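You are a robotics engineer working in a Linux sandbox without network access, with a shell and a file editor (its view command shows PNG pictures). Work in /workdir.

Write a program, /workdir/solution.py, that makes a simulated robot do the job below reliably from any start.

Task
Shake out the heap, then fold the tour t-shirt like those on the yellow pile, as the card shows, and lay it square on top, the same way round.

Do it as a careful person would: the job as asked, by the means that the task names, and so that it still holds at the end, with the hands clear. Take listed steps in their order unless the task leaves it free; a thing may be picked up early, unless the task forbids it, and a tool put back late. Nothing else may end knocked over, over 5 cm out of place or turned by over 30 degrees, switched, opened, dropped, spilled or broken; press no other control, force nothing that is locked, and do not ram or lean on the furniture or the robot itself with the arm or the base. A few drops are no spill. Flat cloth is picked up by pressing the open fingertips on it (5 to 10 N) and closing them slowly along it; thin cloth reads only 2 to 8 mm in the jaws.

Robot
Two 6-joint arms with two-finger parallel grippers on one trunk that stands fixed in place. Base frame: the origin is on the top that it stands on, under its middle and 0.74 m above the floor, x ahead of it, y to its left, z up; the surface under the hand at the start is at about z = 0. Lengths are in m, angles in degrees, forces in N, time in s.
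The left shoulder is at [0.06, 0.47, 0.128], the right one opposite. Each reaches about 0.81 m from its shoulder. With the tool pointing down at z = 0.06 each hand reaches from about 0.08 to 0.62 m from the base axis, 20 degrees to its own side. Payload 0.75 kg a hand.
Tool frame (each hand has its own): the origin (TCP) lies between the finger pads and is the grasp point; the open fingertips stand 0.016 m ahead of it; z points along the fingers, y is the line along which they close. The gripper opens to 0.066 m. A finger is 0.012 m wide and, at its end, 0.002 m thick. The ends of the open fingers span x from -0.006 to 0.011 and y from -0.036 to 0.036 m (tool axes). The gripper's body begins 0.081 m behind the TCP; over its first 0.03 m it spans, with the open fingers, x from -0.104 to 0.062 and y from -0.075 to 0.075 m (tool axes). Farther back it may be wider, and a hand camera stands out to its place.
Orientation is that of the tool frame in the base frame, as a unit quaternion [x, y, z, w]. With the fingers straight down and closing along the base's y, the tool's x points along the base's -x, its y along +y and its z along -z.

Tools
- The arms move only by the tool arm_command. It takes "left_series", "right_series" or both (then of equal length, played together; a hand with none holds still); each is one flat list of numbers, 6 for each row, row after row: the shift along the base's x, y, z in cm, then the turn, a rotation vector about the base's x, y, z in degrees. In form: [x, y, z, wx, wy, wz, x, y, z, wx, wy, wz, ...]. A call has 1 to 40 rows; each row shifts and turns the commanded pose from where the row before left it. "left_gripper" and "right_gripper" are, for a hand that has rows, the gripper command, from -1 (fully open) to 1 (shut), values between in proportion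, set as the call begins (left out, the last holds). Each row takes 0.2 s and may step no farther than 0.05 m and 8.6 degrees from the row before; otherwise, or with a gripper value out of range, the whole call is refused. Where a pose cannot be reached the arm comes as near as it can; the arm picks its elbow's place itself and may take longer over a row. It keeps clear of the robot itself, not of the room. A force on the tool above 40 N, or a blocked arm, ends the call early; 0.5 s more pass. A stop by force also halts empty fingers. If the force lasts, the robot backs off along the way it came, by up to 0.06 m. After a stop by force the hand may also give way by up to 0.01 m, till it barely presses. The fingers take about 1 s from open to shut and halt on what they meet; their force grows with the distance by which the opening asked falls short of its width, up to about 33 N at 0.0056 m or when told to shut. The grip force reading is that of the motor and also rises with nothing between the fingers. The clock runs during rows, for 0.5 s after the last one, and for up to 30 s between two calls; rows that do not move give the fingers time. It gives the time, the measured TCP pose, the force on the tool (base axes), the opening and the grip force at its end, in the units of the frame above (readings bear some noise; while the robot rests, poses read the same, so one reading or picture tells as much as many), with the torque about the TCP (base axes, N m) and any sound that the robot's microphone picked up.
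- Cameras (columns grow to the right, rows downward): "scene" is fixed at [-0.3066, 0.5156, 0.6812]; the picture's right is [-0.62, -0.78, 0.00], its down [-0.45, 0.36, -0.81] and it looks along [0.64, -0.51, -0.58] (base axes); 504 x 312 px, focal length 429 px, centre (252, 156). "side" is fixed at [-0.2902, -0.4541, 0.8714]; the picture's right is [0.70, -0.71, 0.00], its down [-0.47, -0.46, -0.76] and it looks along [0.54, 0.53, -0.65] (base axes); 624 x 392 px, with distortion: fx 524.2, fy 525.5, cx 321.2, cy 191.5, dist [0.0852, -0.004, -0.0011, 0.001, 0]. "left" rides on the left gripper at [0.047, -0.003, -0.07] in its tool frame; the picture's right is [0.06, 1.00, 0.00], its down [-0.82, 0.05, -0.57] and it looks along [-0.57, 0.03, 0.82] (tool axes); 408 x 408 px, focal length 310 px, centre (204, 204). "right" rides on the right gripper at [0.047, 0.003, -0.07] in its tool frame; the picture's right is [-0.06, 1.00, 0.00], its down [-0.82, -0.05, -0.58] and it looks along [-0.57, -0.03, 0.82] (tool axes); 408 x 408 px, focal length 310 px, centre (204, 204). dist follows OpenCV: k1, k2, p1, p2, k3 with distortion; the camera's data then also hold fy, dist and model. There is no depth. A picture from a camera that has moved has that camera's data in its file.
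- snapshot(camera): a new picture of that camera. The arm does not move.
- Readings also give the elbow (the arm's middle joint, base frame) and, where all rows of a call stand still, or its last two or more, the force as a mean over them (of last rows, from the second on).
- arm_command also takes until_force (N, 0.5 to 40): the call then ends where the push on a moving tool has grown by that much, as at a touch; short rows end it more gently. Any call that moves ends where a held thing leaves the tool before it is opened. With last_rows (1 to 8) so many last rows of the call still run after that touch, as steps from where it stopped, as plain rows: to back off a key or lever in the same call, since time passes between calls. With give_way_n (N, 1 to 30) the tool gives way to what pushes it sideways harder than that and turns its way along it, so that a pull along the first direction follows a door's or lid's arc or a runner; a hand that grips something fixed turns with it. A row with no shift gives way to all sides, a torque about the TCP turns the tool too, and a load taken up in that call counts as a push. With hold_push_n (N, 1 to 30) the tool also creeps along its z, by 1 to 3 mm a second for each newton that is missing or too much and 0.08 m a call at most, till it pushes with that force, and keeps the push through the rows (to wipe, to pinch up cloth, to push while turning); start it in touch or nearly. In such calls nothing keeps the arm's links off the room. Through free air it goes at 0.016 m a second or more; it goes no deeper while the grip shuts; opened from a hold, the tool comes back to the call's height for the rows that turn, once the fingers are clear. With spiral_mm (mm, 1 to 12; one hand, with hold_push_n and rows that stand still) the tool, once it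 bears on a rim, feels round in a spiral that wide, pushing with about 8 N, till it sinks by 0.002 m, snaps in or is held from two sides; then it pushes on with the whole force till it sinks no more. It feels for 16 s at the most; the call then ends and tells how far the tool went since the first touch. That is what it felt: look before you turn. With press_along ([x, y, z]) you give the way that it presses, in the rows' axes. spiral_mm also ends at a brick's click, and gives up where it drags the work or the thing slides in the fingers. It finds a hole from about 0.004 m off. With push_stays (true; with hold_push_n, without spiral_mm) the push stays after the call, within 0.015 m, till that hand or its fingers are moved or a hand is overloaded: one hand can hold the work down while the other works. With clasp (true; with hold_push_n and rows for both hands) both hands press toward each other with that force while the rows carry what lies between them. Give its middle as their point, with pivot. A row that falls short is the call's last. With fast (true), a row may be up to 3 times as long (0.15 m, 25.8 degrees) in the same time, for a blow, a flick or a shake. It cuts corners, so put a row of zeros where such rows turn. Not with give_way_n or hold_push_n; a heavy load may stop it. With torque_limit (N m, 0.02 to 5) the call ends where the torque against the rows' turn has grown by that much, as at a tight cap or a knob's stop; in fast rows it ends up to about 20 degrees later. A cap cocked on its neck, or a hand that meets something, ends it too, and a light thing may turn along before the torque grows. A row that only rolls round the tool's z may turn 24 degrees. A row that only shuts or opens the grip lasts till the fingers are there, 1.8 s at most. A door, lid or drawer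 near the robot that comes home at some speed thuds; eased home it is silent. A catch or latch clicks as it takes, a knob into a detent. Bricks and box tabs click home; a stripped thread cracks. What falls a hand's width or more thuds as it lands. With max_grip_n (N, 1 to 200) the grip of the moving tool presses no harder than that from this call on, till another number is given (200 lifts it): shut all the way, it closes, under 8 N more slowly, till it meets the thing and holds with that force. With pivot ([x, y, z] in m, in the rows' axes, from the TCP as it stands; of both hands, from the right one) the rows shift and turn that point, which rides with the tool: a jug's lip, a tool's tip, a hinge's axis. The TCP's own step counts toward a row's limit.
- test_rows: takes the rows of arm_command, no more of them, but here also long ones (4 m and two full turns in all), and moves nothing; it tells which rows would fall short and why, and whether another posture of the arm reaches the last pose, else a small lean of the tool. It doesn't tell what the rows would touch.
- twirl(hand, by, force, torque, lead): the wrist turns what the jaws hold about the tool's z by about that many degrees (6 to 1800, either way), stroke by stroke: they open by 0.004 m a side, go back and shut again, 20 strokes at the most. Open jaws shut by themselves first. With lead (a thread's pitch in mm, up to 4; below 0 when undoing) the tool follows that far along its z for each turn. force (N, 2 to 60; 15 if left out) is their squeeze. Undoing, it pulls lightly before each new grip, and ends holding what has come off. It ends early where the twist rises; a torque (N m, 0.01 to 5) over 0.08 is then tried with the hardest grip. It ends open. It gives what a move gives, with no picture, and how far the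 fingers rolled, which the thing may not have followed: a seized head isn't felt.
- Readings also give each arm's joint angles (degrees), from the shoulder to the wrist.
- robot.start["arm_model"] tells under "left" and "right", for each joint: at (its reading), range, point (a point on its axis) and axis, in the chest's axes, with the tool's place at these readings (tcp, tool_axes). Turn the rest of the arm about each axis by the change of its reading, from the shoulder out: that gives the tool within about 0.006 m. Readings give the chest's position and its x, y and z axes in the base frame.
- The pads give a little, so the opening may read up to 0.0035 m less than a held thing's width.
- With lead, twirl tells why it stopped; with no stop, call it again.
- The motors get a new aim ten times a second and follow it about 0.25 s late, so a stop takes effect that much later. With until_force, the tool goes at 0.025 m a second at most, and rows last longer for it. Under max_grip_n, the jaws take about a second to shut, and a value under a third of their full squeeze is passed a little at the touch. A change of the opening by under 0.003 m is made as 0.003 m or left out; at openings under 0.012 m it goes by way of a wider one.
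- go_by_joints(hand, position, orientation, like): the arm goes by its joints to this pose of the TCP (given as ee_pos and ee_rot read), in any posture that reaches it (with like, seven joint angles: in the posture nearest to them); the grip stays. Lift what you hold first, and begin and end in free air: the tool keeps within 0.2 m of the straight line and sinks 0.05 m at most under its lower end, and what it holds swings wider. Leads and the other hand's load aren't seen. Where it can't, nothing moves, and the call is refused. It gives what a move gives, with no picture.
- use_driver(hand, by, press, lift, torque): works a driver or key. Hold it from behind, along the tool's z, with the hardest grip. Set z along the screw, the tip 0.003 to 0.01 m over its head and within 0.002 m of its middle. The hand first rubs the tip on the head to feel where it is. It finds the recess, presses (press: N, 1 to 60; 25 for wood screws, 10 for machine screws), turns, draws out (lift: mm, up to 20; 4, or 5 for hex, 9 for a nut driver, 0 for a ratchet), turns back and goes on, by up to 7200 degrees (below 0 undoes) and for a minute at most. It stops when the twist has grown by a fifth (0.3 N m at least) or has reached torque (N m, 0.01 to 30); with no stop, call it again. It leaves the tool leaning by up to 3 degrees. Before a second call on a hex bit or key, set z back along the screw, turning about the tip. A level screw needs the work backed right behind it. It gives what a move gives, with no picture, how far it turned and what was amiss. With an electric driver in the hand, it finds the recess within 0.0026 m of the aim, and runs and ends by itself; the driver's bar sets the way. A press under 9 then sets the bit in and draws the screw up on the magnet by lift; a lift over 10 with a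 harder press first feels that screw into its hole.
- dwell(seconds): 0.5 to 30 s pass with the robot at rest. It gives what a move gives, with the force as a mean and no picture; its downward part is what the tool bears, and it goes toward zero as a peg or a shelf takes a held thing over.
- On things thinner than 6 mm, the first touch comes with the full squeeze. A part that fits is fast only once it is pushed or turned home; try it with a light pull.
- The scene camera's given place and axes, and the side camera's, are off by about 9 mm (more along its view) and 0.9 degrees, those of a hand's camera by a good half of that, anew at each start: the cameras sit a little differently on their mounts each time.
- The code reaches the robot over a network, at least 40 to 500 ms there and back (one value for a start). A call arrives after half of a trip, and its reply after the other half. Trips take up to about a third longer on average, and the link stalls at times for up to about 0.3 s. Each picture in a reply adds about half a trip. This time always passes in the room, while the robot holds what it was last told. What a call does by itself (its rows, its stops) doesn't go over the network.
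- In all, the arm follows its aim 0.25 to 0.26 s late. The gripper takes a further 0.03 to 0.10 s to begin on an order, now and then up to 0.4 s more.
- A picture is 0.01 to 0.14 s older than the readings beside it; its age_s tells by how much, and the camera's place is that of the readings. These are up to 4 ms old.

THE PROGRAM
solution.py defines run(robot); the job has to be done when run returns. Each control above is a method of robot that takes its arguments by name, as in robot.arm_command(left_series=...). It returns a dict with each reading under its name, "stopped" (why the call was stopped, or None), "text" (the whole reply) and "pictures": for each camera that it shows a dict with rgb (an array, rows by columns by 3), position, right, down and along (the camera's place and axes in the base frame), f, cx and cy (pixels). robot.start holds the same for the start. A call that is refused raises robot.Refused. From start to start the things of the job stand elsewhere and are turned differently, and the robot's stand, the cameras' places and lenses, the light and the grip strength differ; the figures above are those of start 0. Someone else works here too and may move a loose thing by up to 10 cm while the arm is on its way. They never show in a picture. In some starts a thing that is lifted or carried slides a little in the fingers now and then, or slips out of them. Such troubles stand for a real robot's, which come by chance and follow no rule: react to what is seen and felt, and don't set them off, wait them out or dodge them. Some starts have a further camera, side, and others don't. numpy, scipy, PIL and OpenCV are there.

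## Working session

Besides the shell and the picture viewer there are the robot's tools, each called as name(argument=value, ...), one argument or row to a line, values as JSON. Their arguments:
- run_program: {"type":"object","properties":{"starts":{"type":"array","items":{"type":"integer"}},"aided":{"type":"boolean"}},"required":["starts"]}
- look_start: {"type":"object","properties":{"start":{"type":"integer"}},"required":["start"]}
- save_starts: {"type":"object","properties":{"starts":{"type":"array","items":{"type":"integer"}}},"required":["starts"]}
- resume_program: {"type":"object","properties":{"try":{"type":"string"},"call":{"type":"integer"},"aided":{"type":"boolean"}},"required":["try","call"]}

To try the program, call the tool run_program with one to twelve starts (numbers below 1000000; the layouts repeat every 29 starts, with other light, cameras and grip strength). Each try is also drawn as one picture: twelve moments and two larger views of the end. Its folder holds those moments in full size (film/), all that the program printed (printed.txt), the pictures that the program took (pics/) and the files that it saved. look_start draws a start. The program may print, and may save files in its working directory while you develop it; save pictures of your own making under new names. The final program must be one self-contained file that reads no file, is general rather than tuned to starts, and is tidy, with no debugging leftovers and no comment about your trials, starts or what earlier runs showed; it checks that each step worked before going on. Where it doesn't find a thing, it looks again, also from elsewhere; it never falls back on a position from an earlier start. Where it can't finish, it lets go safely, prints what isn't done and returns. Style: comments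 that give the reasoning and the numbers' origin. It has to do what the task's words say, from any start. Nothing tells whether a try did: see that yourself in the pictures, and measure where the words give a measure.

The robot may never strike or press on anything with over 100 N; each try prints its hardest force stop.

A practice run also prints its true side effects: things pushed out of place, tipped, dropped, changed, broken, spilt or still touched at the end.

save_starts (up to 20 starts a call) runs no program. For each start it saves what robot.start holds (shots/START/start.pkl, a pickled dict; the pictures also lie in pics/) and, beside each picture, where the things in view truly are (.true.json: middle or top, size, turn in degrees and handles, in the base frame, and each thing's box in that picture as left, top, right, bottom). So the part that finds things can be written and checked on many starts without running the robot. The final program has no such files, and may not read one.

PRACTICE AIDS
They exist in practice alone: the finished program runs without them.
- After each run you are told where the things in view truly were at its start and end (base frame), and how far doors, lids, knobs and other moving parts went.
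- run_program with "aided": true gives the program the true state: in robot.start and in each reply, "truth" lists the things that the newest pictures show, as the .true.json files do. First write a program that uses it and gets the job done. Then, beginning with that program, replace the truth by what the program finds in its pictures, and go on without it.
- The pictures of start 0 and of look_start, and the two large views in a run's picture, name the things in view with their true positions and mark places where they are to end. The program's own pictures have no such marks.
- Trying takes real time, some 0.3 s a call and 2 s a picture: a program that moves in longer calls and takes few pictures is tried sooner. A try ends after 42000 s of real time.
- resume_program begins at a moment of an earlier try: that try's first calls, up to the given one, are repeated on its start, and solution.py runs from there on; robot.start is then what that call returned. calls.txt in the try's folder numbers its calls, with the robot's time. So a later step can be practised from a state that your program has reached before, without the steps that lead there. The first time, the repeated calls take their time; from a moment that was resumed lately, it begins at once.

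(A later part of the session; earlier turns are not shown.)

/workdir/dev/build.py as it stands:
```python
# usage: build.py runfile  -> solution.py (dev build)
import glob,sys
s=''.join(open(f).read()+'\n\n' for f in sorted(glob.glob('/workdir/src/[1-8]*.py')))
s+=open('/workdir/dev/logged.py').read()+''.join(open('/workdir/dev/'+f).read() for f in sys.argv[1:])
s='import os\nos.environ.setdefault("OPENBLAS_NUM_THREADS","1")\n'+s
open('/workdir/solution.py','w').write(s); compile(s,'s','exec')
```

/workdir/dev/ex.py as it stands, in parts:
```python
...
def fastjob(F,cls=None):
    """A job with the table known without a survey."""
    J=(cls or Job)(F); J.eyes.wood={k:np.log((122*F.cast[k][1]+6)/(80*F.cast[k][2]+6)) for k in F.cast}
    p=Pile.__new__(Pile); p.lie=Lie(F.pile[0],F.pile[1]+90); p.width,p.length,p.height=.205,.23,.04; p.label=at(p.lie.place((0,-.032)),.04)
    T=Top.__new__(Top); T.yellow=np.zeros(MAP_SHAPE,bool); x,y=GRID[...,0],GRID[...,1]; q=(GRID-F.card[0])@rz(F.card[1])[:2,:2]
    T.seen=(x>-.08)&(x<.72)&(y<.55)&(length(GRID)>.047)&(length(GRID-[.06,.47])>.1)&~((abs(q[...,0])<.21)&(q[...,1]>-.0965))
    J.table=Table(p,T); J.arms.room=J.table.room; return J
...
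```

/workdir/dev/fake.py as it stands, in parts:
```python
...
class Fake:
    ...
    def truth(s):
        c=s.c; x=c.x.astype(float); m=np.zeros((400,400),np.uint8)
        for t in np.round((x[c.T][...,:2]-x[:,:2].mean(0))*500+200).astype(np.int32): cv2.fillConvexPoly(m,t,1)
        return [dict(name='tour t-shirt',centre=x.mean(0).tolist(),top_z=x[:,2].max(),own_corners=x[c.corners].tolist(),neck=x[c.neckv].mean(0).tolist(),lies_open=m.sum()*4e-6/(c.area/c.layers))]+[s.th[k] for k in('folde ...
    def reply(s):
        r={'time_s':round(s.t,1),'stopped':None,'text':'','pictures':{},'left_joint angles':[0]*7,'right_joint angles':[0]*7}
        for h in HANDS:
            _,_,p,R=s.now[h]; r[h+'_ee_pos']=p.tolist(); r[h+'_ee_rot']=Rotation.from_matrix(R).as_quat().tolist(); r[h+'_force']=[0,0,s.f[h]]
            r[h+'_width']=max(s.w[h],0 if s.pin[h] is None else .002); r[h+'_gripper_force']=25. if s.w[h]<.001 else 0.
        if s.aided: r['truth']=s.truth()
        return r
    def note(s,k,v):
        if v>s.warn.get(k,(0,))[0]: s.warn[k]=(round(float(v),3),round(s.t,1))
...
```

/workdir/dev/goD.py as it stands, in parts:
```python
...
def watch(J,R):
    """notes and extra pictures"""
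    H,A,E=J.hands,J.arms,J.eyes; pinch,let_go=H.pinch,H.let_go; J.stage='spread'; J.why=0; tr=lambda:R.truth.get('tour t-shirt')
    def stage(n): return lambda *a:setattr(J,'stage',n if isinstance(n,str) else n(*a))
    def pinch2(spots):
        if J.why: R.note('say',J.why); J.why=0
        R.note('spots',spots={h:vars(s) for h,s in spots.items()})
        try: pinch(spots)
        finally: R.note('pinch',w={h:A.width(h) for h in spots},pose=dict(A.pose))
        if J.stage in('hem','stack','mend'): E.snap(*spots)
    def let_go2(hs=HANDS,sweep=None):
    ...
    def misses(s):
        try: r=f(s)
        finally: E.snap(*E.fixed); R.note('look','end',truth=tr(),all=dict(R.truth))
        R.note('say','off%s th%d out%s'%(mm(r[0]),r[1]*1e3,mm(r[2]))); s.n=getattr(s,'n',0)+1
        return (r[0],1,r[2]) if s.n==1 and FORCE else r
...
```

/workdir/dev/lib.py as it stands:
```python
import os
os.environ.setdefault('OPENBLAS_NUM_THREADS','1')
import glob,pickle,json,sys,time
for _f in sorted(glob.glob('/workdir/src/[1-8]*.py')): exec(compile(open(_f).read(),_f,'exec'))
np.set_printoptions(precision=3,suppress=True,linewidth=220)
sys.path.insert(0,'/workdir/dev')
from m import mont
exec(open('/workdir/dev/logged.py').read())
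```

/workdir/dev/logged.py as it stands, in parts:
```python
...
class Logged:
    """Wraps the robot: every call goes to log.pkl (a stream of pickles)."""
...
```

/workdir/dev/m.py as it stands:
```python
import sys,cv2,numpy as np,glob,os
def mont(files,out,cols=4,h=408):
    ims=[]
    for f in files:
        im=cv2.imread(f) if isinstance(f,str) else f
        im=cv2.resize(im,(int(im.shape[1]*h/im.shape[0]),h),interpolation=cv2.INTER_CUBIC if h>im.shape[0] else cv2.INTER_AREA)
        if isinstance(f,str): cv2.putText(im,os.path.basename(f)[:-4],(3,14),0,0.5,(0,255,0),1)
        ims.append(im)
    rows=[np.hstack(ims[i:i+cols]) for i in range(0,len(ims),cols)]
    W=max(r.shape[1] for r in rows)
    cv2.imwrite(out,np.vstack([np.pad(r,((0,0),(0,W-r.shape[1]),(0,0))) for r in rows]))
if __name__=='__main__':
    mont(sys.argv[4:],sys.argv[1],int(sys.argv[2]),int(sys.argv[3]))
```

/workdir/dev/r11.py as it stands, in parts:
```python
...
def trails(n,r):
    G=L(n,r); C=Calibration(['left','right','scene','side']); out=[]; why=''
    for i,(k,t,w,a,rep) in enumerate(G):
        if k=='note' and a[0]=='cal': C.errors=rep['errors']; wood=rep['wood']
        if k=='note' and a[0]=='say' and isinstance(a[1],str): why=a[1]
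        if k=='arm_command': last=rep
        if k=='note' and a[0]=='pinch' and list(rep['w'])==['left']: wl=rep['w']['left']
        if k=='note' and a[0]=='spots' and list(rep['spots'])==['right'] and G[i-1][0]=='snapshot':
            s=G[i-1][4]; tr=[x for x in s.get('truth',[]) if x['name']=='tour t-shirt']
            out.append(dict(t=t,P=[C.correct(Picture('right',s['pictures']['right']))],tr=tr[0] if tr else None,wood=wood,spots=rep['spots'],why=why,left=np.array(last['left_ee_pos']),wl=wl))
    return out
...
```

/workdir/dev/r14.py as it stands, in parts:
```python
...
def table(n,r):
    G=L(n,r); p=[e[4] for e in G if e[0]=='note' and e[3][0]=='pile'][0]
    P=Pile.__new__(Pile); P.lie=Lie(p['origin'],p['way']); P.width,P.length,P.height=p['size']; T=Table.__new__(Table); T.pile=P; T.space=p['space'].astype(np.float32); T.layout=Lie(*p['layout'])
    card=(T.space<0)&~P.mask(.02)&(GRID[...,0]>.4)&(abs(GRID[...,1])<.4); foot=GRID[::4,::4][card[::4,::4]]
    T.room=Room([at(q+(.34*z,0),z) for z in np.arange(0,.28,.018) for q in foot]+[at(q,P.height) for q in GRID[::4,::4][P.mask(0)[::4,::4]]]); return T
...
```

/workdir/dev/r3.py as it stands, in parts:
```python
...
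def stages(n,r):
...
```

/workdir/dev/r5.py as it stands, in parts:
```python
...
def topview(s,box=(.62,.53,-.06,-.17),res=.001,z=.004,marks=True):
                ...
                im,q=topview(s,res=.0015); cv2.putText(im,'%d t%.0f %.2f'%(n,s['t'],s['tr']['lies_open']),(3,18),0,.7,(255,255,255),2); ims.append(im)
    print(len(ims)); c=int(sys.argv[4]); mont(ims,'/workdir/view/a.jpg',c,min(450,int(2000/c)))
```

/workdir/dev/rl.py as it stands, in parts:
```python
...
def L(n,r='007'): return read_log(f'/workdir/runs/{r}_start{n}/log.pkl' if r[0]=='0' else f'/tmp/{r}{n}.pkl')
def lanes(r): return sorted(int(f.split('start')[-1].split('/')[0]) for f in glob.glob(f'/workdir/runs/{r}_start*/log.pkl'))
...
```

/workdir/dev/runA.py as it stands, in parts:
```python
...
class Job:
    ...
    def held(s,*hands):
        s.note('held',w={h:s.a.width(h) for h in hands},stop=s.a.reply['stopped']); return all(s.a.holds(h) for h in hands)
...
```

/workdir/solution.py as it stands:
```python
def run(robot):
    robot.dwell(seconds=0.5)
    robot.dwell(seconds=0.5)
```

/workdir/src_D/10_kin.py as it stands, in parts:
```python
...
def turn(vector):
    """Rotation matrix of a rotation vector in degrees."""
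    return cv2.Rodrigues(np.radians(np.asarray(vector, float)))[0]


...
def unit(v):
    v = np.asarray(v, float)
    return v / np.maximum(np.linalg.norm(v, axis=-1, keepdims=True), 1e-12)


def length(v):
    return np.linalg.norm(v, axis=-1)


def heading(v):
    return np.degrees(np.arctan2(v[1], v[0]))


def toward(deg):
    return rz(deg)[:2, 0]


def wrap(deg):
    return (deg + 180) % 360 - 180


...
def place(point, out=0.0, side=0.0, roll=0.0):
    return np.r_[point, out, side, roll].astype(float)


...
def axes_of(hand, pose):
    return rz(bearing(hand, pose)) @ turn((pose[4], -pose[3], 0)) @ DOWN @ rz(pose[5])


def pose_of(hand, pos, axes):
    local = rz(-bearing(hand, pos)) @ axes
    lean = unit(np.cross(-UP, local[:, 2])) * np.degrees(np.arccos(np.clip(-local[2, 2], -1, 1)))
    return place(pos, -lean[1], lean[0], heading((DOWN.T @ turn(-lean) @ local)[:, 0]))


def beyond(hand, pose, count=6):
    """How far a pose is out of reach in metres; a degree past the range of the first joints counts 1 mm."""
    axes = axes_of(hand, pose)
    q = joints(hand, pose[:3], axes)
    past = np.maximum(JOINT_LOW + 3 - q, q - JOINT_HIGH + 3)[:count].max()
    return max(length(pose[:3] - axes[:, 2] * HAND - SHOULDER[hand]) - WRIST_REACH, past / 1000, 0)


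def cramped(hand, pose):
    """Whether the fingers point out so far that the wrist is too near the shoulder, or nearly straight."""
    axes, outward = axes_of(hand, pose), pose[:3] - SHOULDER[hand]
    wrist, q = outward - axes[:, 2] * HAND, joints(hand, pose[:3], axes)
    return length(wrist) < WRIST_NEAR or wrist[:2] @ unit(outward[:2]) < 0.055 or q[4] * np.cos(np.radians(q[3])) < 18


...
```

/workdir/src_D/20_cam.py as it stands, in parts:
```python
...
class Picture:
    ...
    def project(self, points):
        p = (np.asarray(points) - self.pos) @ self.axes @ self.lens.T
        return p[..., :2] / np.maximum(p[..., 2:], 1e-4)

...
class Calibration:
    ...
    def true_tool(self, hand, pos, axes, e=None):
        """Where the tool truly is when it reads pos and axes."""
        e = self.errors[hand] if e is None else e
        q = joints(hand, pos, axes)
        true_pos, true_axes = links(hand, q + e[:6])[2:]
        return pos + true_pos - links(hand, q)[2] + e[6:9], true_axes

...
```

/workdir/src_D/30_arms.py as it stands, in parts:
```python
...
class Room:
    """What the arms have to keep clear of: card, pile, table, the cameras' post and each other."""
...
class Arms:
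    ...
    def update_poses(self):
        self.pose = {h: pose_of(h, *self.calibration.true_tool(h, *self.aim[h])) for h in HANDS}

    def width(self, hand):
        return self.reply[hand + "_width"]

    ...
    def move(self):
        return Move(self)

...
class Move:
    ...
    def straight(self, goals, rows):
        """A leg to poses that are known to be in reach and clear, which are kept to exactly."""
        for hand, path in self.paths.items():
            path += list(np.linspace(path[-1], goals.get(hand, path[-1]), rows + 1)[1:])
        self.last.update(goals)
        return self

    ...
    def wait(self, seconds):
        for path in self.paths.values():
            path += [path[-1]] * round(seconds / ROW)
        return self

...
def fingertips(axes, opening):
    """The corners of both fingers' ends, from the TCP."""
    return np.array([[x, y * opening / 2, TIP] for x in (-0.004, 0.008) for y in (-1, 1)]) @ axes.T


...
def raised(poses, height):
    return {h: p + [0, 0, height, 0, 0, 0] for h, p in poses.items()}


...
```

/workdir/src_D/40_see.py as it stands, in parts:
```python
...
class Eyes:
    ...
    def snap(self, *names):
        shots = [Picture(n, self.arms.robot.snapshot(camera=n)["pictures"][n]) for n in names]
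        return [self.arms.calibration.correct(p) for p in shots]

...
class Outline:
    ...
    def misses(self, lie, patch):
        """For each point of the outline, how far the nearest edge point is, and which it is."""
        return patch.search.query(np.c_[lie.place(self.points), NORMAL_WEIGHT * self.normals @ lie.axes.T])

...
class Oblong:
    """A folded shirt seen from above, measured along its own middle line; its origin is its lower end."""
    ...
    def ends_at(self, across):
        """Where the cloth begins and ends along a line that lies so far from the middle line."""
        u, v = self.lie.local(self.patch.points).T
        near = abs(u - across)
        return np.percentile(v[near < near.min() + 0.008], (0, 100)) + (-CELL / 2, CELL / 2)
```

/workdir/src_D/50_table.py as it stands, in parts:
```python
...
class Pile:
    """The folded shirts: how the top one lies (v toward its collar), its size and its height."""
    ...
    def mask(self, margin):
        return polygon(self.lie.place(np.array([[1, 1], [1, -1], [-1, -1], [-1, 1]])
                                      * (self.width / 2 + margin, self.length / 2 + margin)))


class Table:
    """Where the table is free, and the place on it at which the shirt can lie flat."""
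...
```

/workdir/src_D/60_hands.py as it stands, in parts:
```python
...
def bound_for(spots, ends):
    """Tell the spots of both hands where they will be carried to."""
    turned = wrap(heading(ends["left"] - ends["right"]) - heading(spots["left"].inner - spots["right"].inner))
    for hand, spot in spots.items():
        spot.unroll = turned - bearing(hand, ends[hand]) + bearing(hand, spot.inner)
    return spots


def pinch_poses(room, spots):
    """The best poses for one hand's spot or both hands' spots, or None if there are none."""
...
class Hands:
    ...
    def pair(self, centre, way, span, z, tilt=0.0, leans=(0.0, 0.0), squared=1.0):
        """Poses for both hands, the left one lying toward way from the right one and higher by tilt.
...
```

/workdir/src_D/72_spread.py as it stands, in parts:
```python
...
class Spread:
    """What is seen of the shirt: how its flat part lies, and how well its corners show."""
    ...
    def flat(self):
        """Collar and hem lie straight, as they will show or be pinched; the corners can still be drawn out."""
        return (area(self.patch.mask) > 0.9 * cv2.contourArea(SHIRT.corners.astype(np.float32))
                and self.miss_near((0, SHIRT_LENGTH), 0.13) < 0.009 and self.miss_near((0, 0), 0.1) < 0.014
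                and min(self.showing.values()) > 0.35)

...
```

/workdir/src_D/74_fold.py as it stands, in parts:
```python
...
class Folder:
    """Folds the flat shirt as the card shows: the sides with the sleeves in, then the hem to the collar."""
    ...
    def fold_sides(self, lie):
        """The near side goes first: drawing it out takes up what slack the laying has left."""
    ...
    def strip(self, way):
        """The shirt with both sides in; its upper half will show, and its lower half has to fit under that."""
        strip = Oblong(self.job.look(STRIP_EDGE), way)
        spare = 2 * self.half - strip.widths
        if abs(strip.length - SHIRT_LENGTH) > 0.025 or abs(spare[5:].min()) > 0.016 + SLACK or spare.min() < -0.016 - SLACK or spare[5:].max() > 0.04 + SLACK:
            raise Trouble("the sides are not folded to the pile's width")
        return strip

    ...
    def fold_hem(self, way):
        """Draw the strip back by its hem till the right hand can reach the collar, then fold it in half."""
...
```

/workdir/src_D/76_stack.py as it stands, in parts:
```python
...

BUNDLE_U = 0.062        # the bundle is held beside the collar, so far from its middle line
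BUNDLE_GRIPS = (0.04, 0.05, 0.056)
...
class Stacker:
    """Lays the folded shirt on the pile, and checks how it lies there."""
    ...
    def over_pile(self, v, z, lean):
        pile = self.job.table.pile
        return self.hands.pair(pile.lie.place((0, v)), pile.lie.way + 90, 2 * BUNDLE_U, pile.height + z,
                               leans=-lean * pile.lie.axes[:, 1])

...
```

```bash
cd /workdir/dev; sed -n 60,242p ../src/20_cam.py; cat ex.py | head -50; grep -n "def stages" -A22 r3.py
```

```text
def blur(image, sigma):
    return cv2.GaussianBlur(np.asarray(image, np.float32), (0, 0), sigma)


def disc(radius):
    return cv2.getStructuringElement(cv2.MORPH_ELLIPSE, (2 * radius + 1, 2 * radius + 1))


def grow(mask, radius):
    return cv2.dilate(mask.astype(np.uint8), disc(radius)) > 0


def shrink(mask, radius):
    return cv2.erode(mask.astype(np.uint8), disc(radius)) > 0


def grain(picture):
    """The wood's grain as a map of even contrast, and where bare wood is seen."""
    top = picture.on_map(picture.rgb).astype(np.float32) + 1
    soft = blur(top, 1)
    saturation = 1 - soft[..., 2] / soft[..., 0]
    # Robot, card and floor are grey; of the rest, the wood is the least saturated large part.
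    wood = (saturation > 0.25) & (soft[..., 0] > 50)
    if wood.any():
        wood &= abs(saturation - np.percentile(saturation[wood], 35)) < 0.1
    wood = shrink(wood, 3).astype(np.float32)
    shade = np.log(top[..., 1] + top[..., 2] + top[..., 0]) * wood
    band = (blur(shade, 0.9) / (blur(wood, 0.9) + 1e-3) - blur(shade, 4) / (blur(wood, 4) + 1e-3)) * wood
    return band / np.sqrt(cv2.blur(band * band, (27, 27)) + 1e-5), wood


def grain_matches(first, second, search, most=40, half=24):
    """Table points in two grain maps that show the same patch of wood, search cells apart at most."""
    shared = cv2.blur(first[1] * second[1], (2 * half, 2 * half))
    edge = half + search
    spots = np.argwhere(shared[edge:-edge:half, edge:-edge:half] > 0.75) * half + edge
    found = []
    for r, c in spots[np.linspace(0, len(spots) - 1, min(most, len(spots))).astype(int)]:
        score = cv2.matchTemplate(second[0][r - edge:r + edge, c - edge:c + edge],
                                  first[0][r - half:r + half, c - half:c + half], cv2.TM_CCOEFF_NORMED)
        i, j = np.unravel_index(score.argmax(), score.shape)
        if score[i, j] > 0.5 and 0 < min(i, j) and max(i, j) < 2 * search:
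            peak = [0.5 * (s[0] - s[2]) / (s[0] - 2 * s[1] + s[2] - 1e-9)
                    for s in (score[i, j - 1:j + 2], score[i - 1:i + 2, j])]
            found.append([at(map_xy((c, r)), 0), at(map_xy(np.array([c + j, r + i]) - search + peak), 0)])
    return np.array(found).reshape(-1, 2, 3)


def table_point_slopes(picture, pixels):
    """Table points under pixels, and their change with the camera's shift (m) and turn (degrees)."""
    points = picture.on_plane(pixels)
    arm = points - picture.pos
    moved = np.concatenate([np.broadcast_to(np.eye(3), (len(arm), 3, 3)),
                            np.radians(np.cross(np.eye(3), arm[:, None]))], axis=1)
    slopes = moved[..., :2] - moved[..., 2:] * (arm[:, None, :2] / arm[:, None, 2:])
    return points[:, :2], slopes.transpose(0, 2, 1)


def fingertip_pixels(pictures):
    """For each open finger, the innermost column and the topmost row of its dark outline."""
    red = np.median([p.rgb[..., 0] for p in pictures], axis=0).astype(np.float32)
    # Open fingers come in from both sides at mid height and leave the middle free.
    level = (np.median(red[100:180, 140:270]) + np.median(red[190:230, np.r_[15:45, 363:393]])) / 2
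    parts = cv2.connectedComponents((cv2.resize(red, None, fx=4, fy=4) < level).astype(np.uint8))[1]
    found = []
    for sign, column in ((1, 30), (-1, 378)):
        v, u = (np.array(np.nonzero(parts == parts[4 * 205, 4 * column])) + 0.5) / 4 - 0.5
        found += [sign * np.sort(sign * u)[-20:].mean(), np.sort(v)[:20].mean()]
    return np.array(found)


class Calibration:
    """What is off in the arms' readings and the cameras' mounts, found from the wood's grain.

    All cameras see the same table top, so all their maps of it have to agree. The
    unknowns of an arm are its joints' zeros, a shift of the whole arm and its
    camera's mount; those of a fixed camera are its shift and turn. Their spreads (degrees
    and metres) follow the tolerances in the robot's description.
    """
    ARM_SPREAD = np.r_[0.4, 0.25, 0.25, 2.5, 1.5, 1.5, [0.0015] * 3, [0.005] * 3, [0.4] * 3]
    FIXED_SPREAD = np.r_[[0.007] * 3, [0.7] * 3]
    PLAY = np.r_[[0.0005] * 3, [0.1] * 3]     # what is left over in any one hand picture

    def __init__(self, names):
        self.errors = {n: np.zeros(len(self.ARM_SPREAD) if n in HANDS else 6) for n in names}

    def true_tool(self, hand, pos, axes, e=None):
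        """Where the tool truly is when it reads pos and axes."""
        e = self.errors[hand] if e is None else e
        q = joints(hand, pos, axes)
        true_pos, true_axes = links(hand, q + e[:6])[2:]
        return pos + true_pos - links(hand, q)[2] + e[6:9], true_axes

    def reading_for(self, hand, pos, axes):
        """What the tool has to read in order to be truly at pos and axes."""
        read_pos, read_axes = pos, axes
        for _ in range(2):
            got_pos, got_axes = self.true_tool(hand, read_pos, read_axes)
            read_pos, read_axes = read_pos + pos - got_pos, axes @ got_axes.T @ read_axes
        return read_pos, read_axes

    def mount(self, hand, e=None):
        e = self.errors[hand] if e is None else e
        return MOUNT[hand][0] + e[9:12], turn(e[12:]) @ MOUNT[hand][1]

    def camera(self, picture, e=None):
        e = self.errors[picture.name] if e is None else e
        pos, axes = picture.given
        if picture.name not in HANDS:
            return pos + e[:3], turn(e[3:]) @ axes
        tool = axes @ MOUNT[picture.name][1].T
        pos, tool = self.true_tool(picture.name, pos - tool @ MOUNT[picture.name][0], tool, e)
        offset, axes = self.mount(picture.name, e)
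        return pos + tool @ offset, tool @ axes

    def correct(self, picture):
        picture.pos, picture.axes = self.camera(picture)
        return picture

    def tip_pixels(self, picture, e):
        """What fingertip_pixels should give: the two corners of each finger's 12 mm wide end."""
        offset, axes = self.mount(picture.name, e)
        corners = np.array([[x, y * FULL_OPENING / 2, TIP] for y in (-1, 1) for x in (-0.004, 0.008)])
        p = (corners - offset) @ axes @ picture.lens.T
        return p[[0, 1, 2, 3], [0, 1, 0, 1]] / p[:, 2]

    def fit(self, pictures):
        """Adjust all unknowns to the pictures; returns the number of matches and their median miss."""
        tips = {h: fingertip_pixels([p for p in pictures if p.name == h]) for h in HANDS}
        play = np.zeros((len(pictures), 6))
        # 6 degrees seen from 0.4 m are 21 cells; once roughly fitted, a short search is safer.
        for search in (22, 6):
            maps = [grain(p) for p in pictures]
            pairs = []
            for i, first in enumerate(pictures):
                for j, second in enumerate(pictures[:i]):
                    m = grain_matches(maps[i], maps[j], search)
                    if len(m) > 2:
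                        pairs.append((i, first.project(m[:, 0]), j, second.project(m[:, 1])))
            if not pairs:
                return 0, np.inf
            for tolerance in np.geomspace(search * CELL / 2, 0.001, 5):
                misses = self.improve(pictures, pairs, tips, play, tolerance)
        return len(misses), float(np.median(misses))

    def improve(self, pictures, pairs, tips, play, tolerance):
        """One Gauss-Newton step, in which matches that miss by more than the tolerance count little."""
        names, n = list(self.errors), 6 * len(pictures)
        ends = n + np.cumsum([len(self.errors[k]) for k in names])
        part = {k: slice(end - len(self.errors[k]), end) for k, end in zip(names, ends)}
        spread = np.concatenate([self.PLAY * (1 if p.name in HANDS else 0.01) for p in pictures]
                                + [self.ARM_SPREAD if k in HANDS else self.FIXED_SPREAD for k in names])
        chain = np.eye(n, len(spread)) * spread    # camera poses by unknowns, in units of their spread
        for i, p in enumerate(pictures):
            pos, axes = self.camera(p)
            moved = [self.camera(p, self.errors[p.name] + d) for d in np.diag(0.1 * spread[part[p.name]])]
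            chain[6 * i:6 * i + 6, part[p.name]] = 10 * np.hstack(
                [[m[0] - pos for m in moved], turn_vector([m[1] @ axes.T for m in moved])]).T
        normal, pull, misses = np.zeros((n, n)), np.zeros(n), []
        for i, first, j, second in pairs:
            (a, da), (b, db) = table_point_slopes(pictures[i], first), table_point_slopes(pictures[j], second)
            misses += list(length(a - b))
            weight = 1 / np.hypot(tolerance, length(a - b))
            slopes = (np.concatenate([da, -db], axis=2) * weight[:, None, None]).reshape(-1, 12)
            index = np.r_[6 * i:6 * i + 6, 6 * j:6 * j + 6]
            normal[np.ix_(index, index)] += slopes.T @ slopes
            pull[index] += slopes.T @ ((a - b) * weight[:, None]).ravel()
        state = np.concatenate([play.ravel()] + [self.errors[k] for k in names]) / spread
        normal, pull = chain.T @ normal @ chain + np.eye(len(state)), chain.T @ pull + state
        for hand in HANDS:
            p, e = next(p for p in pictures if p.name == hand), self.errors[hand]
            now = self.tip_pixels(p, e)
            slopes = 10 * np.array([self.tip_pixels(p, e + d) - now for d in np.diag(0.1 * self.ARM_SPREAD)]).T
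            if abs(now - tips[hand]).max() < 60:    # farther off than any mount: not the fingers
                normal[part[hand], part[hand]] += slopes.T @ slopes / 4
                pull[part[hand]] += slopes.T @ (now - tips[hand]) / 4
        state = (state - np.linalg.solve(normal, pull)) * spread
        play[:] = state[:n].reshape(-1, 6)
        self.errors = {k: state[part[k]] for k in names}
        for p, rest in zip(pictures, play):
            pos, axes = self.camera(p)
            p.pos, p.axes = pos + rest[:3], turn(rest[3:]) @ axes
        return misses
"""Experiment helpers on the stand-in."""
from fake import *
from cloth import quick
import traceback,multiprocessing as mp
Calibration.fit=lambda s,P:(0,0)
def flatness(c):
    """rms and max miss of the sheet from its best rigid flat place; face (+1 print up)"""
    x=c.x.astype(float); best=None
    for up in (1,-1):
        u=c.uv*[up,1]; w=np.ones(c.N)
        for _ in range(8):
            mu,mx=np.average(u,0,w),np.average(x[:,:2],0,w); H=((u-mu)*w[:,None]).T@(x[:,:2]-mx); a=np.degrees(np.arctan2(H[0,1]-H[1,0],H[0,0]+H[1,1]))
            L=Lie(mx-rz(a)[:2,:2]@mu,a+90); d=length(L.place(u)-x[:,:2]); w=1/(1+(d/.01)**2)
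        if best is None or w.sum()>best[0]: best=(w.sum(),(d>.015).mean(),d.max(),up,L)
    return best[1:]
def shot(F,txt,size=230):
    im=quick(F.c,centre=(.27,.15,0),sc=size*1.35,size=size); cv2.putText(im,txt,(2,12),0,.42,(255,255,255),1); return im
def fastjob(F,cls=None):
    """A job with the table known without a survey."""
    J=(cls or Job)(F); J.eyes.wood={k:np.log((122*F.cast[k][1]+6)/(80*F.cast[k][2]+6)) for k in F.cast}
    p=Pile.__new__(Pile); p.lie=Lie(F.pile[0],F.pile[1]+90); p.width,p.length,p.height=.205,.23,.04; p.label=at(p.lie.place((0,-.032)),.04)
    T=Top.__new__(Top); T.yellow=np.zeros(MAP_SHAPE,bool); x,y=GRID[...,0],GRID[...,1]; q=(GRID-F.card[0])@rz(F.card[1])[:2,:2]
    T.seen=(x>-.08)&(x<.72)&(y<.55)&(length(GRID)>.047)&(length(GRID-[.06,.47])>.1)&~((abs(q[...,0])<.21)&(q[...,1]>-.0965))
    J.table=Table(p,T); J.arms.room=J.table.room; return J
def pool(fn,args,cols,size=230,out='a'):
    def show(r): mont([i for o in r for i in o],'/workdir/view/%s.jpg'%out,cols,size)
    with mp.Pool(2,maxtasksperchild=4) as p: r=p.map(fn,args,1)
    show(r); return r
import copy
def freeze(F,J):
    c=F.c; memo={id(c):c,id(F.st):F.st,id(F.woodtex):F.woodtex,id(J.table):J.table,id(J.arms.room):J.arms.room,id(F.start):F.start}
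    return copy.deepcopy((F,J),memo),c.x.copy(),c.V.np.copy(),c.BOX.np.copy(),c.PR.np.copy()
def thaw(S):
    (F,J),x,v,b,p=S; (F,J),*_=freeze(F,J); F.c.x[:]=x; F.c.V.np[:]=v; F.c.BOX.np[:]=b; F.c.PR.np[:]=p; F.c.nb=0; return F,J
def params(F,rng):
    F.c.PR.np[:5]=9.81*rng.uniform(.012,.018)**3,rng.uniform(.35,.7),rng.uniform(.35,.8),np.exp(rng.uniform(np.log(.4),np.log(5))),rng.uniform(.015,.06)
OUT={'H':-45,'S':13}
def key(lie,kind,side,inset):
    uv=(HEM if kind=='H' else SLEEVE)-toward(OUT[kind])*inset; d=toward(OUT[kind])*[side,1]
    return lie.place(uv*[side,1]),heading(lie.axes@d)
def es(fn,x0,sig,gens,pop,reps,tag):
    """fn((x,seed)) -> cost"""
    rng=np.random.default_rng(1); x=np.array(x0,float); s=np.array(sig,float); s0=s.copy()
    with mp.Pool(2) as p:
        for g in range(gens):
            Z=rng.normal(size=(pop//2,len(x))); Z=np.vstack([Z,-Z,0*Z[:1]]); X=x+Z*s
            C=np.reshape(p.map(fn,[(y,g*reps+r) for y in X for r in range(reps)],reps),(len(X),reps)).mean(1); k=np.argsort(C)[:pop//3]; w=np.log(len(k)+.5)-np.log(np.arange(1,len(k)+1)); w/=w.sum()
            x=x+(w@Z[k])*s; s=np.maximum(s*np.sqrt(.8+.2*(w@Z[k]**2)),.25*s0)
            print(g,'mean %.3f med %.3f best %.3f'%(C[-1],np.median(C),C.min()),x.round(3).tolist(),flush=True)
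7:def stages(n,r):
8-    G=L(n,r); C=Calibration(['left','right','scene','side']); out=[]; P=[]; sp=None
9-    for k,t,w,a,rep in G:
10-        if k=='note' and a[0]=='cal': C.errors=rep['errors']; wood=rep['wood']
11-        if k=='arm_command': P=[]
12-        if k=='snapshot': P.append(C.correct(Picture(a['camera'],rep['pictures'][a['camera']])))
13-        if k=='note' and a[0]=='look': out.append(dict(stage=a[1],t=t,P=list(P),tr=rep.get('truth'),wood=wood))
14-        if k=='note' and a[0] in('spread','lie') and out: out[-1]['lie']=Lie(*rep['lie']); out[-1]['rep']=rep
15-        if k=='note' and a[0]=='spots' and out: out[-1].setdefault('spots',rep['spots']); sp=rep['spots']
16-        if k=='note' and a[0]=='pinch' and out and 'spots' in out[-1] and out[-1]['spots'] is sp and 'xy' not in list(sp.values())[0]:
17-            for h in sp:
18-                p=rep['pose'][h]; R=axes_of(h,p); c=p[:3]+R@[.002,0,TIP]; sp[h]['tips']=[(c+k*R[:,1]*sp[h]['opening']/2)[:2] for k in(-1,1)]
19-    return out
20-def draw(n,s,z=.005,k=1):
21-    T=Top([(p,yellowness(p.rgb)-s['wood'][p.name]) for p in s['P'] if p.name in HANDS],z); im=cv2.resize(T.rgb[...,::-1].clip(0,255).astype(np.uint8),None,fx=k,fy=k,interpolation=cv2.INTER_CUBIC); q=lambda p:tuple(((map_cell(p)+.5)*k-.5).round().astype(int).tolist())
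22-    if 'lie' in s: cv2.line(im,q(s['lie'].place((-.1,0))),q(s['lie'].place((.1,0))),(255,255,255)); cv2.line(im,q(s['lie'].origin),q(s['lie'].place((0,.472 if s['stage']!='hem' else -.23))),(255,255,255))
23-    for sp in s.get('spots',{}).values(): a,b=tipsof(sp); cv2.line(im,q(a),q(b),(0,200,0),2)
24-    if s['tr'] and 'own_corners' in s['tr']:
25-        for i,c in enumerate(s['tr']['own_corners']+[s['tr']['neck']]): cv2.circle(im,q(c),2,[(0,0,255),(255,0,255),(255,0,0),(255,255,0),(255,255,255)][i],-1)
26-    im=(im[70*k:400*k,90*k:470*k] if s['stage']!='end' else im[220*k:430*k,350*k:592*k]).copy(); cv2.putText(im,'%d %s t%.0f'%(n,s['stage'],s['t']),(3,14),0,.5,(255,255,255),1); return im
27-if __name__=='__main__':
28-    rows=[]
29-    for n in eval(sys.argv[2]):
```

```bash
cd /workdir/dev; cat > xh.py <<'E'
def mm(x): return (np.asarray(x)*1e3).round().astype(int).tolist()
class Counted(Logged):
    n=0
    def put(s,kind,a,r):
        if kind!='start': s.n+=1
        Logged.put(s,kind,a,r)
def restore(robot,path):
    D=pickle.load(open(path,'rb')); R=Counted(robot); R.n=D['n']; start=dict(robot.start); start['pictures']={k:None for k in D['errors']}; R.start=start
    if 'left_ee_pos' not in start: start.update(D['reply'])
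    J=Job(R); A=J.arms; A.calibration.errors=D['errors']; J.eyes.wood=D['wood']; A.aim=D['aim']; A.opening=D['opening']; A.update_poses(); J.hands.pinched,J.hands.held=D['pinched'],D['held']
    p=D['pile']; P=Pile.__new__(Pile); P.lie=Lie(p['origin'],p['way']); P.width,P.length,P.height=p['size']; P.label=p['label']; T=Table.__new__(Table); T.pile=P; T.space=p['space'].astype(np.float32); T.layout=Lie(*p['layout'])
    card=(T.space<0)&~P.mask(.02)&(GRID[...,0]>.4)&(abs(GRID[...,1])<.4); foot=GRID[::4,::4][card[::4,::4]]
    T.room=Room([at(q+(.34*z,0),z) for z in np.arange(0,.28,.018) for q in foot]+[at(q,P.height) for q in GRID[::4,::4][P.mask(0)[::4,::4]]]); J.table=T; A.room=T.room
    R.note('cal',fit=(0,0),errors=D['errors'],wood=D['wood']); R.note('pile',**p); J.V=D['V']; J.R=R
    def save(name):
        pickle.dump({**D,'n':R.n,'aim':A.aim,'opening':A.opening,'pinched':J.hands.pinched,'held':J.hands.held,'V':J.V,'reply':{k:v for k,v in A.reply.items() if k!='pictures'}},open(name+'.pkl','wb')); print('saved',name,R.n,'t%.0f'%R.t)
    J.save=save; return J
def shot(J,tag,*cams):
    J.eyes.snap(*cams); J.R.note('look',tag,truth=J.R.truth.get('tour t-shirt'),pose=dict(J.arms.pose),w={h:J.arms.width(h) for h in HANDS})
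def look(J,tag,z=BUNDLE_EDGE):
    p=J.look(z); shot(J,tag,*J.eyes.fixed); return p
def measured(J,h):
    r=J.arms.reply; return J.arms.calibration.true_tool(h,np.array(r[h+'_ee_pos'],float),Rotation.from_quat(r[h+'_ee_rot']).as_matrix())
class Scoop:
    def __init__(s,tip,outward,o,tau,push=0,press=.004,share=.5,skews=range(-50,51,10),height=0):
        s.tip,s.outward,s.opening,s.tau,s.push,s.press,s.share,s.skews,s.height=np.asarray(tip,float),outward,o,tau,push,press,share,skews,height; s.inner=s.tip-toward(outward)*o; s.unroll=0
    def pose(s,h,axes,w,adv,z):
        T=fingertips(axes,w); out=axes[:,1]*np.sign(axes[:2,1]@toward(s.outward)); T=T[np.argsort(-T@out)[:2]]; T=T[np.argmin(T[:,2])]*.75+T[np.argmax(T[:,2])]*.25*np.array([1,1,0])+np.array([0,0,.25*T[:,2].min()])
        return pose_of(h,at(s.tip-unit(out[:2])*adv,s.height+z)-T,axes)
    def choices(s,room,h):
        F=[]
        for skew in s.skews:
            tilt=turn(at(toward(s.outward+skew+90),0)*s.tau)
            for flip in(-90,90):
                up=tilt@rz(s.outward+skew+flip)@DOWN
                for lean in range(-42,43,6):
                    p=s.pose(h,turn(up[:,1]*lean)@up,s.opening,0,0)
                    if abs(p[5])<166 and beyond(h,p)==0 and not cramped(h,p) and room.gap({h:p})>room.MARGIN:
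                        later=abs(p[5]+skew-s.unroll); F.append((abs(skew)+lean**2/30+.05*(abs(p[5])+later)+max(later-160,0),p))
        return sorted(F,key=lambda f:f[0])
def scoop(J,S,steps=3,pics=True):
    A,H=J.arms,J.hands; P=pinch_poses(A.room,S); X={h:axes_of(h,P[h]) for h in S}; above=raised(P,.09); m=A.move()
    for h in S: print(h,'skew %.0f'%(wrap(2*(heading(X[h][:,1])-S[h].outward))/2),'pose',P[h].round(3),{k:v for k,v in vars(S[h]).items() if k in('opening','tau','push','press','share')})
    def say(tag):
        o=[]
        for h in S:
            p,a=measured(J,h); T=p+fingertips(a,A.width(h)); k=np.argsort(-T[:,:2]@toward(S[h].outward))
            o.append('%s w%.1f out z%.1f v%.0f in z%.1f F%s'%(h[0],A.width(h)*1e3,T[k[:2],2].min()*1e3,(T[k[:2],:2].mean(0)-S[h].tip)@toward(S[h].outward)*1e3,T[k[2:],2].min()*1e3,np.round(A.reply[h+'_force']).astype(int).tolist()))
        print(' ',tag,*o,A.reply['stopped'] or '')
        if pics: shot(J,'jaw '+tag,*S)
    m.to({h:p+np.r_[.05*unit(p[:2]-above[OTHER[h]][:2]),.03,0,0,0] for h,p in above.items()}).wait(2*ROW).to(above,rows=2)
    m.straight(raised(P,.012),2).straight({h:s.pose(h,X[h],s.opening,0,-s.press) for h,s in S.items()},1).wait(ROW).run({h:s.opening for h,s in S.items()}); say('down')
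    if max(s.push for s in S.values()):
        A.move().straight({h:s.pose(h,X[h],s.opening,s.push,-s.press) for h,s in S.items()},3).run(); say('push')
    for k in range(1,steps+1):
        W={h:s.opening+(.008-s.opening)*k/steps for h,s in S.items()}
        A.move().straight({h:s.pose(h,X[h],W[h],s.push+s.share*(s.opening-W[h])*np.cos(np.radians(s.tau)),-s.press) for h,s in S.items()},1+round(max(s.opening for s in S.values())/steps/FULL_OPENING/ROW)).run(W if k<steps else {h:0 for h in S}); say('c%d'%k)
    H.pinched=dict(A.pose); H.held={h:(p[:3]+TIP*axes_of(h,p)[:,2])[:2] for h,p in H.pinched.items()}
def carry(J,lie,size,grip,lay=True):
    A,H=J.arms,J.hands; S=Stacker(J); S.size=size; hanging=size-grip; span=length(H.held['left']-H.held['right']); globals()['BUNDLE_U']=span/2; m=A.move(); S.hanging=lambda:shot(J,'hang',*J.eyes.fixed)
    for share,z in((1,.05),(.65,.7*hanging),(.3,hanging+.09)): m.to(H.pair(lie.place((0,share*hanging+(grip/2 if share<1 else .01))),lie.way-90,span,z),CALM)
    if not lay: m.run(); return shot(J,'hang',*J.eyes.fixed,*HANDS)
    S.lay(m.to(S.over_pile(.08,hanging+.06,0),CALM),hanging); end(J,S)
def end(J,S):
    try: r=S.misses(); print('off%s th%d out%s'%(mm(r[0]),r[1]*1e3,mm(r[2])))
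    except Trouble as x: print(x)
    shot(J,'end',*J.eyes.fixed)
def run(robot):
    import traceback
    cv2.setNumThreads(1); np.set_printoptions(precision=3,suppress=True,linewidth=200)
    try: experiment(restore(robot,STATE))
    except Exception: print(traceback.format_exc()[-700:])
E
cat > mkstate.py <<'E'
# mkstate.py round start call out
from rl import *
G=L(int(sys.argv[2]),sys.argv[1]); N=int(sys.argv[3]); n=0; D=dict(n=N,pinched={},held={},V={}); rd=lambda r:{h:(np.array(r[h+'_ee_pos'],float),Rotation.from_quat(r[h+'_ee_rot']).as_matrix()) for h in HANDS}
aim=rd(G[0][4]); op={h:.066 for h in HANDS}
for k,t,w,a,r in G[1:]:
    if k=='note':
        if a[0]=='cal': D['errors'],D['wood']=r['errors'],r['wood']
        if a[0]=='pile': D['pile']=r
        if a[0]=='pinch': D['pinched']=r['pose']; D['held']={h:(p[:3]+TIP*axes_of(h,p)[:,2])[:2] for h,p in r['pose'].items()}
        continue
    if n==N: break
    n+=1
    if k=='arm_command':
        D['reply']={q:v for q,v in r.items() if q!='pictures'}
        for h in HANDS:
            for row in np.reshape(a.get(h+'_series',[]),(-1,6)): aim[h]=(aim[h][0]+row[:3]/100,turn(row[3:])@aim[h][1])
            if h+'_gripper' in a: op[h]=(1-a[h+'_gripper'])/2*FULL_OPENING
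        if r['stopped']: aim=rd(r)
D['aim'],D['opening']=aim,op; print({h:(aim[h][0],rd(D['reply'])[h][0]) for h in HANDS},op); pickle.dump(D,open(sys.argv[4],'wb'))
E
mkdir -p ../st; python3 mkstate.py 011 21 96 ../st/s21.pkl; sed -n 92,99p ../runs/011_start21/calls.txt
cat > xe.py <<'E'
STATE='/workdir/st/s21.pkl'; SLACK=.015
def hem(J,way,short=.02):
    global HEM_SHORT
    HEM_SHORT=short; F=Folder(J); cf=F.collar_found
    def found(strip,guess):
        J.V.update(strip=(strip.lie.origin,strip.lie.way,strip.length,strip.widths),guess=(guess.origin,guess.way)); c=cf(strip,guess); J.V['collar']=c; J.save('drag'); print('collar',c); return c
    F.collar_found=found; way=F.fold_hem(way); b=Oblong(look(J,'hem'),way); size=np.mean([b.ends_at(s*.062)[1] for s in(1,-1)]); print('bundle',b.lie.origin,round(b.lie.way),mm(size),mm(b.widths[::4]))
    J.V.update(b=(b.lie.origin,b.lie.way),size=size,ends={u:b.ends_at(u*.001)[1] for u in range(-100,101)}); J.save('bundle')
def experiment(J):
    hem(J,90); lie=Lie(*J.V['b']); E=J.V['ends']; P=J.table.pile
    S={'left':Scoop(lie.place((.062,E[62]+.008)),lie.way,.05,30,push=.03),'right':Scoop(lie.place((-.062,E[-62]-.008)),lie.way,.045,25,push=.01)}
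    scoop(J,bound_for(S,{h:P.lie.place((s*.062,.07)) for h,s in zip(HANDS,(-1,1))})); J.save('held'); carry(J,lie,J.V['size'],.042)
E
cat > xt.py <<'E'
# xt.py: the experiment on the stand-in (checks the code only)
from ex import *
import lib
exec(open('xh.py').read()+open('xe.py').read(),vars(lib)); os.makedirs('/tmp/x',exist_ok=True); os.chdir('/tmp/x')
F=Fake(21,0,aided=False,flat=((.27,-.05),90,1)); J=fastjob(F); L=J.table.layout; F.c.flat(L.origin,L.way,-1); F.c.run(20); D=Folder(J); D.fold_sides(Spread(J.look()).lie); lib.SLACK=.06; J.look()
S=pickle.load(open(lib.STATE,'rb')); S.update(aim=J.arms.aim,opening=J.arms.opening,errors=J.arms.calibration.errors,wood=J.eyes.wood); pickle.dump(S,open('/tmp/x/s.pkl','wb')); F.start=J.arms.reply
lib.STATE='/tmp/x/s.pkl'; lib.run(F); print(F.warn)
E
python3 xt.py
```

```text
{'left': (array([0.374, 0.309, 0.492]), array([0.373, 0.306, 0.486])), 'right': (array([ 0.18 , -0.04 ,  0.488]), array([ 0.182, -0.039,  0.484]))} {'left': 0.066, 'right': 0.066}
92 178.3 s arm_command
93 178.5 s snapshot
94 178.6 s snapshot
95 178.8 s snapshot
96 179.0 s snapshot
97 184.6 s arm_command
98 187.6 s arm_command
99 187.7 s snapshot
saved drag 104 t39
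collar [0.335 0.098]
bundle [ 0.332 -0.126] 89 235 [166, 170, 176]
saved bundle 111 t48
left skew 0 pose [  0.402   0.103   0.026  21.588 -20.831 133.977] {'opening': 0.05, 'tau': 30, 'push': 0.03, 'press': 0.004, 'share': 0.5}
right skew 30 pose [  0.277   0.088   0.026   9.293 -37.145  32.951] {'opening': 0.045, 'tau': 25, 'push': 0.01, 'press': 0.004, 'share': 0.5}
  down l w50.0 out z0.0 v0 in z25.0 F[0, 0, 7] r w45.0 out z0.0 v2 in z19.0 F[0, 0, 7] 
  push l w50.0 out z-0.0 v-30 in z25.0 F[0, 0, 7] r w45.0 out z0.0 v-7 in z19.0 F[0, 0, 7] 
  c1 l w36.0 out z-0.0 v-36 in z18.0 F[0, 0, 7] r w32.7 out z0.0 v-12 in z13.8 F[0, 0, 7] 
  c2 l w22.0 out z0.0 v-42 in z11.0 F[0, 0, 7] r w20.3 out z-0.0 v-16 in z8.6 F[0, 0, 7] 
  c3 l w2.0 out z-0.5 v-51 in z0.5 F[0, 0, 3] r w2.0 out z5.0 v-21 in z-0.4 F[0, 0, 4] 
saved held 126 t60
off[12, 0] th17 out[1, -5, 5, 27]
{'arms': (0.004, 38.0)}
```

```bash
cd /workdir/dev; python3 build.py xh.py xe.py
```

```text
(no output)
```

resume_program(
  try="011_start21",
  call=96,
  aided=true,
)

```text
start 21: the program ran to its end; ended at 227 s after 45 calls; force stops 0; side effects: tour tee is still touched; picture: runs/014_start21/film.png
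truly, at the start (base frame, m): tour t-shirt middle [0.177, 0.139, 0.035], its own corners (two of the hem, then the upper outer ends) [[0.152, 0.199, 0.001], [0.199, 0.148, 0.001], [0.165, 0.033, 0.002], [0.137, 0.115, 0.001]], the middle of its top edge [0.156, 0.124, 0.078], 17% lying open; orange patch plug middle [0.328, -0.539, 0.007], turned 11.0 degrees; orange patch plug middle [0.292, -0.539, 0.007], turned 172.0 degrees; red patch plug middle [0.253, -0.539, 0.007], turned 8.0 degrees; red patch plug middle [0.217, -0.539, 0.007], turned 155.0 degrees; orange patch lead middle [0.31, -0.65, 0.003]; red patch lead middle [0.235, -0.65, 0.003]; folded tour t-shirt middle [0.128, -0.231, 0.031], turned -80.0 degrees; folded tour t-shirt middle [0.124, -0.238, 0.01], turned -82.0 degrees; folding card middle [0.625, -0.137, 0.133], turned -88.0 degrees
truly, at the end (base frame, m): tour t-shirt middle [0.141, -0.214, 0.056], its own corners (two of the hem, then the upper outer ends) [[0.277, -0.156, 0.002], [0.254, -0.165, 0.004], [0.008, -0.359, 0.027], [0.079, -0.264, 0.062]], the middle of its top edge [0.23, -0.233, 0.064], 29% lying open; folded tour t-shirt middle [0.128, -0.231, 0.031], turned -80.0 degrees; folded tour t-shirt middle [0.124, -0.238, 0.01], turned -82.0 degrees
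saved drag 104 t189
collar [0.309 0.125]
bundle [ 0.316 -0.117] 91 251 [200, 204, 212]
saved bundle 111 t196
left skew 0 pose [  0.375   0.13    0.026  22.511 -19.831 131.379] {'opening': 0.05, 'tau': 30, 'push': 0.03, 'press': 0.004, 'share': 0.5}
right skew 50 pose [  0.257   0.115   0.026  15.226 -30.524  14.585] {'opening': 0.045, 'tau': 25, 'push': 0.01, 'press': 0.004, 'share': 0.5}
  down l w49.8 out z3.2 v-0 in z28.3 F[-5, 8, 17] r w44.3 out z5.2 v2 in z24.0 F[-1, 3, 8] 
  push l w50.4 out z3.0 v-15 in z28.2 F[-7, 13, 16] r w44.3 out z5.0 v2 in z23.7 F[1, 9, 10] 
  c1 l w34.3 out z3.0 v-26 in z20.1 F[-5, 9, 17] r w31.9 out z4.8 v-3 in z18.3 F[-2, 6, 11] 
  c2 l w21.3 out z3.3 v-33 in z14.0 F[-2, 9, 14] r w18.7 out z5.1 v-8 in z13.0 F[-3, -6, 7] 
  c3 l w3.1 out z3.1 v-42 in z4.6 F[-1, 8, 12] r w2.3 out z10.2 v-8 in z5.6 F[-2, -1, 7] 
saved held 126 t209
the print does not show on top
```

```bash
cd /workdir; ls runs | tail -3; cat runs/014_start21/printed.txt; ls runs/014_start21; cat > dev/xv.py <<'E'
# xv.py run : jaws during the pinch (hand cameras; outer finger on the right), then the other looks
from r5 import *
r=sys.argv[1]; n=lanes(r)[0]; G=L(n,r); rows={h:[] for h in HANDS}; other=[]; P={}
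def gam(im): im=im[...,::-1].astype(np.float32); return (255*(im/im.max())**.7).astype(np.uint8)
for s,e in zip(stages(n,r),[e for e in G if e[0]=='note' and e[3][0]=='look']):
    tag=s['stage']
    if tag.startswith('jaw'):
        for p in s['P']:
            if p.name in HANDS:
                im=cv2.resize(gam(p.rgb[90:330,34:374]),(400,282),interpolation=cv2.INTER_CUBIC)
                if axes_of(p.name,e[4]['pose'][p.name])[1,1]<0: im=im[:,::-1].copy()
                cv2.putText(im,'%s %s w%.1f'%(p.name[0],tag[4:],e[4]['w'][p.name]*1e3),(2,16),0,.55,(255,255,255),2); rows[p.name].append(im)
    elif tag in('hem','bundle','end'):
        c=np.array(s['tr']['centre']); im,q=topview(s,(c[0]+.16,c[1]+.16,c[0]-.16,c[1]-.16),.0008,.055 if tag=='end' else .01); other.append(im)
    if tag in('hang','end','lift'):
        c=np.array(s['tr']['centre'])
        for p in s['P']:
            if p.name not in HANDS:
                u=p.project(c); k=.2*p.lens[0,0]/length(c-p.pos); other.append(cv2.resize(gam(cv2.getRectSubPix(p.rgb,(int(2*k),int(2*k)),tuple(map(float,u)))),(400,400),interpolation=cv2.INTER_CUBIC))
W=max(max(len(v) for v in rows.values()),min(len(other),5)); R=[np.hstack(v+[v[0]*0]*(W-len(v))) for v in rows.values() if v]
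other=[cv2.resize(o,(400,400)) for o in other]; other+=[other[0]*0]*(-len(other)%W) if other else []
R+=[np.hstack(other[i:i+W]) for i in range(0,len(other),W)]; im=np.vstack(R); k=min(1,1700/im.shape[1]); cv2.imwrite('/workdir/view/a.jpg',cv2.resize(im,None,fx=k,fy=k,interpolation=cv2.INTER_AREA))
E
cd dev; python3 xv.py 014
```

```text
012_start1
013_start1
014_start21
saved drag 104 t189
collar [0.309 0.125]
bundle [ 0.316 -0.117] 91 251 [200, 204, 212]
saved bundle 111 t196
left skew 0 pose [  0.375   0.13    0.026  22.511 -19.831 131.379] {'opening': 0.05, 'tau': 30, 'push': 0.03, 'press': 0.004, 'share': 0.5}
right skew 50 pose [  0.257   0.115   0.026  15.226 -30.524  14.585] {'opening': 0.045, 'tau': 25, 'push': 0.01, 'press': 0.004, 'share': 0.5}
  down l w49.8 out z3.2 v-0 in z28.3 F[-5, 8, 17] r w44.3 out z5.2 v2 in z24.0 F[-1, 3, 8] 
  push l w50.4 out z3.0 v-15 in z28.2 F[-7, 13, 16] r w44.3 out z5.0 v2 in z23.7 F[1, 9, 10] 
  c1 l w34.3 out z3.0 v-26 in z20.1 F[-5, 9, 17] r w31.9 out z4.8 v-3 in z18.3 F[-2, 6, 11] 
  c2 l w21.3 out z3.3 v-33 in z14.0 F[-2, 9, 14] r w18.7 out z5.1 v-8 in z13.0 F[-3, -6, 7] 
  c3 l w3.1 out z3.1 v-42 in z4.6 F[-1, 8, 12] r w2.3 out z10.2 v-8 in z5.6 F[-2, -1, 7] 
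saved held 126 t209
the print does not show on top
bundle.pkl
calls.txt
drag.pkl
film
film.png
held.pkl
log.pkl
pics
printed.txt
solution.py
```

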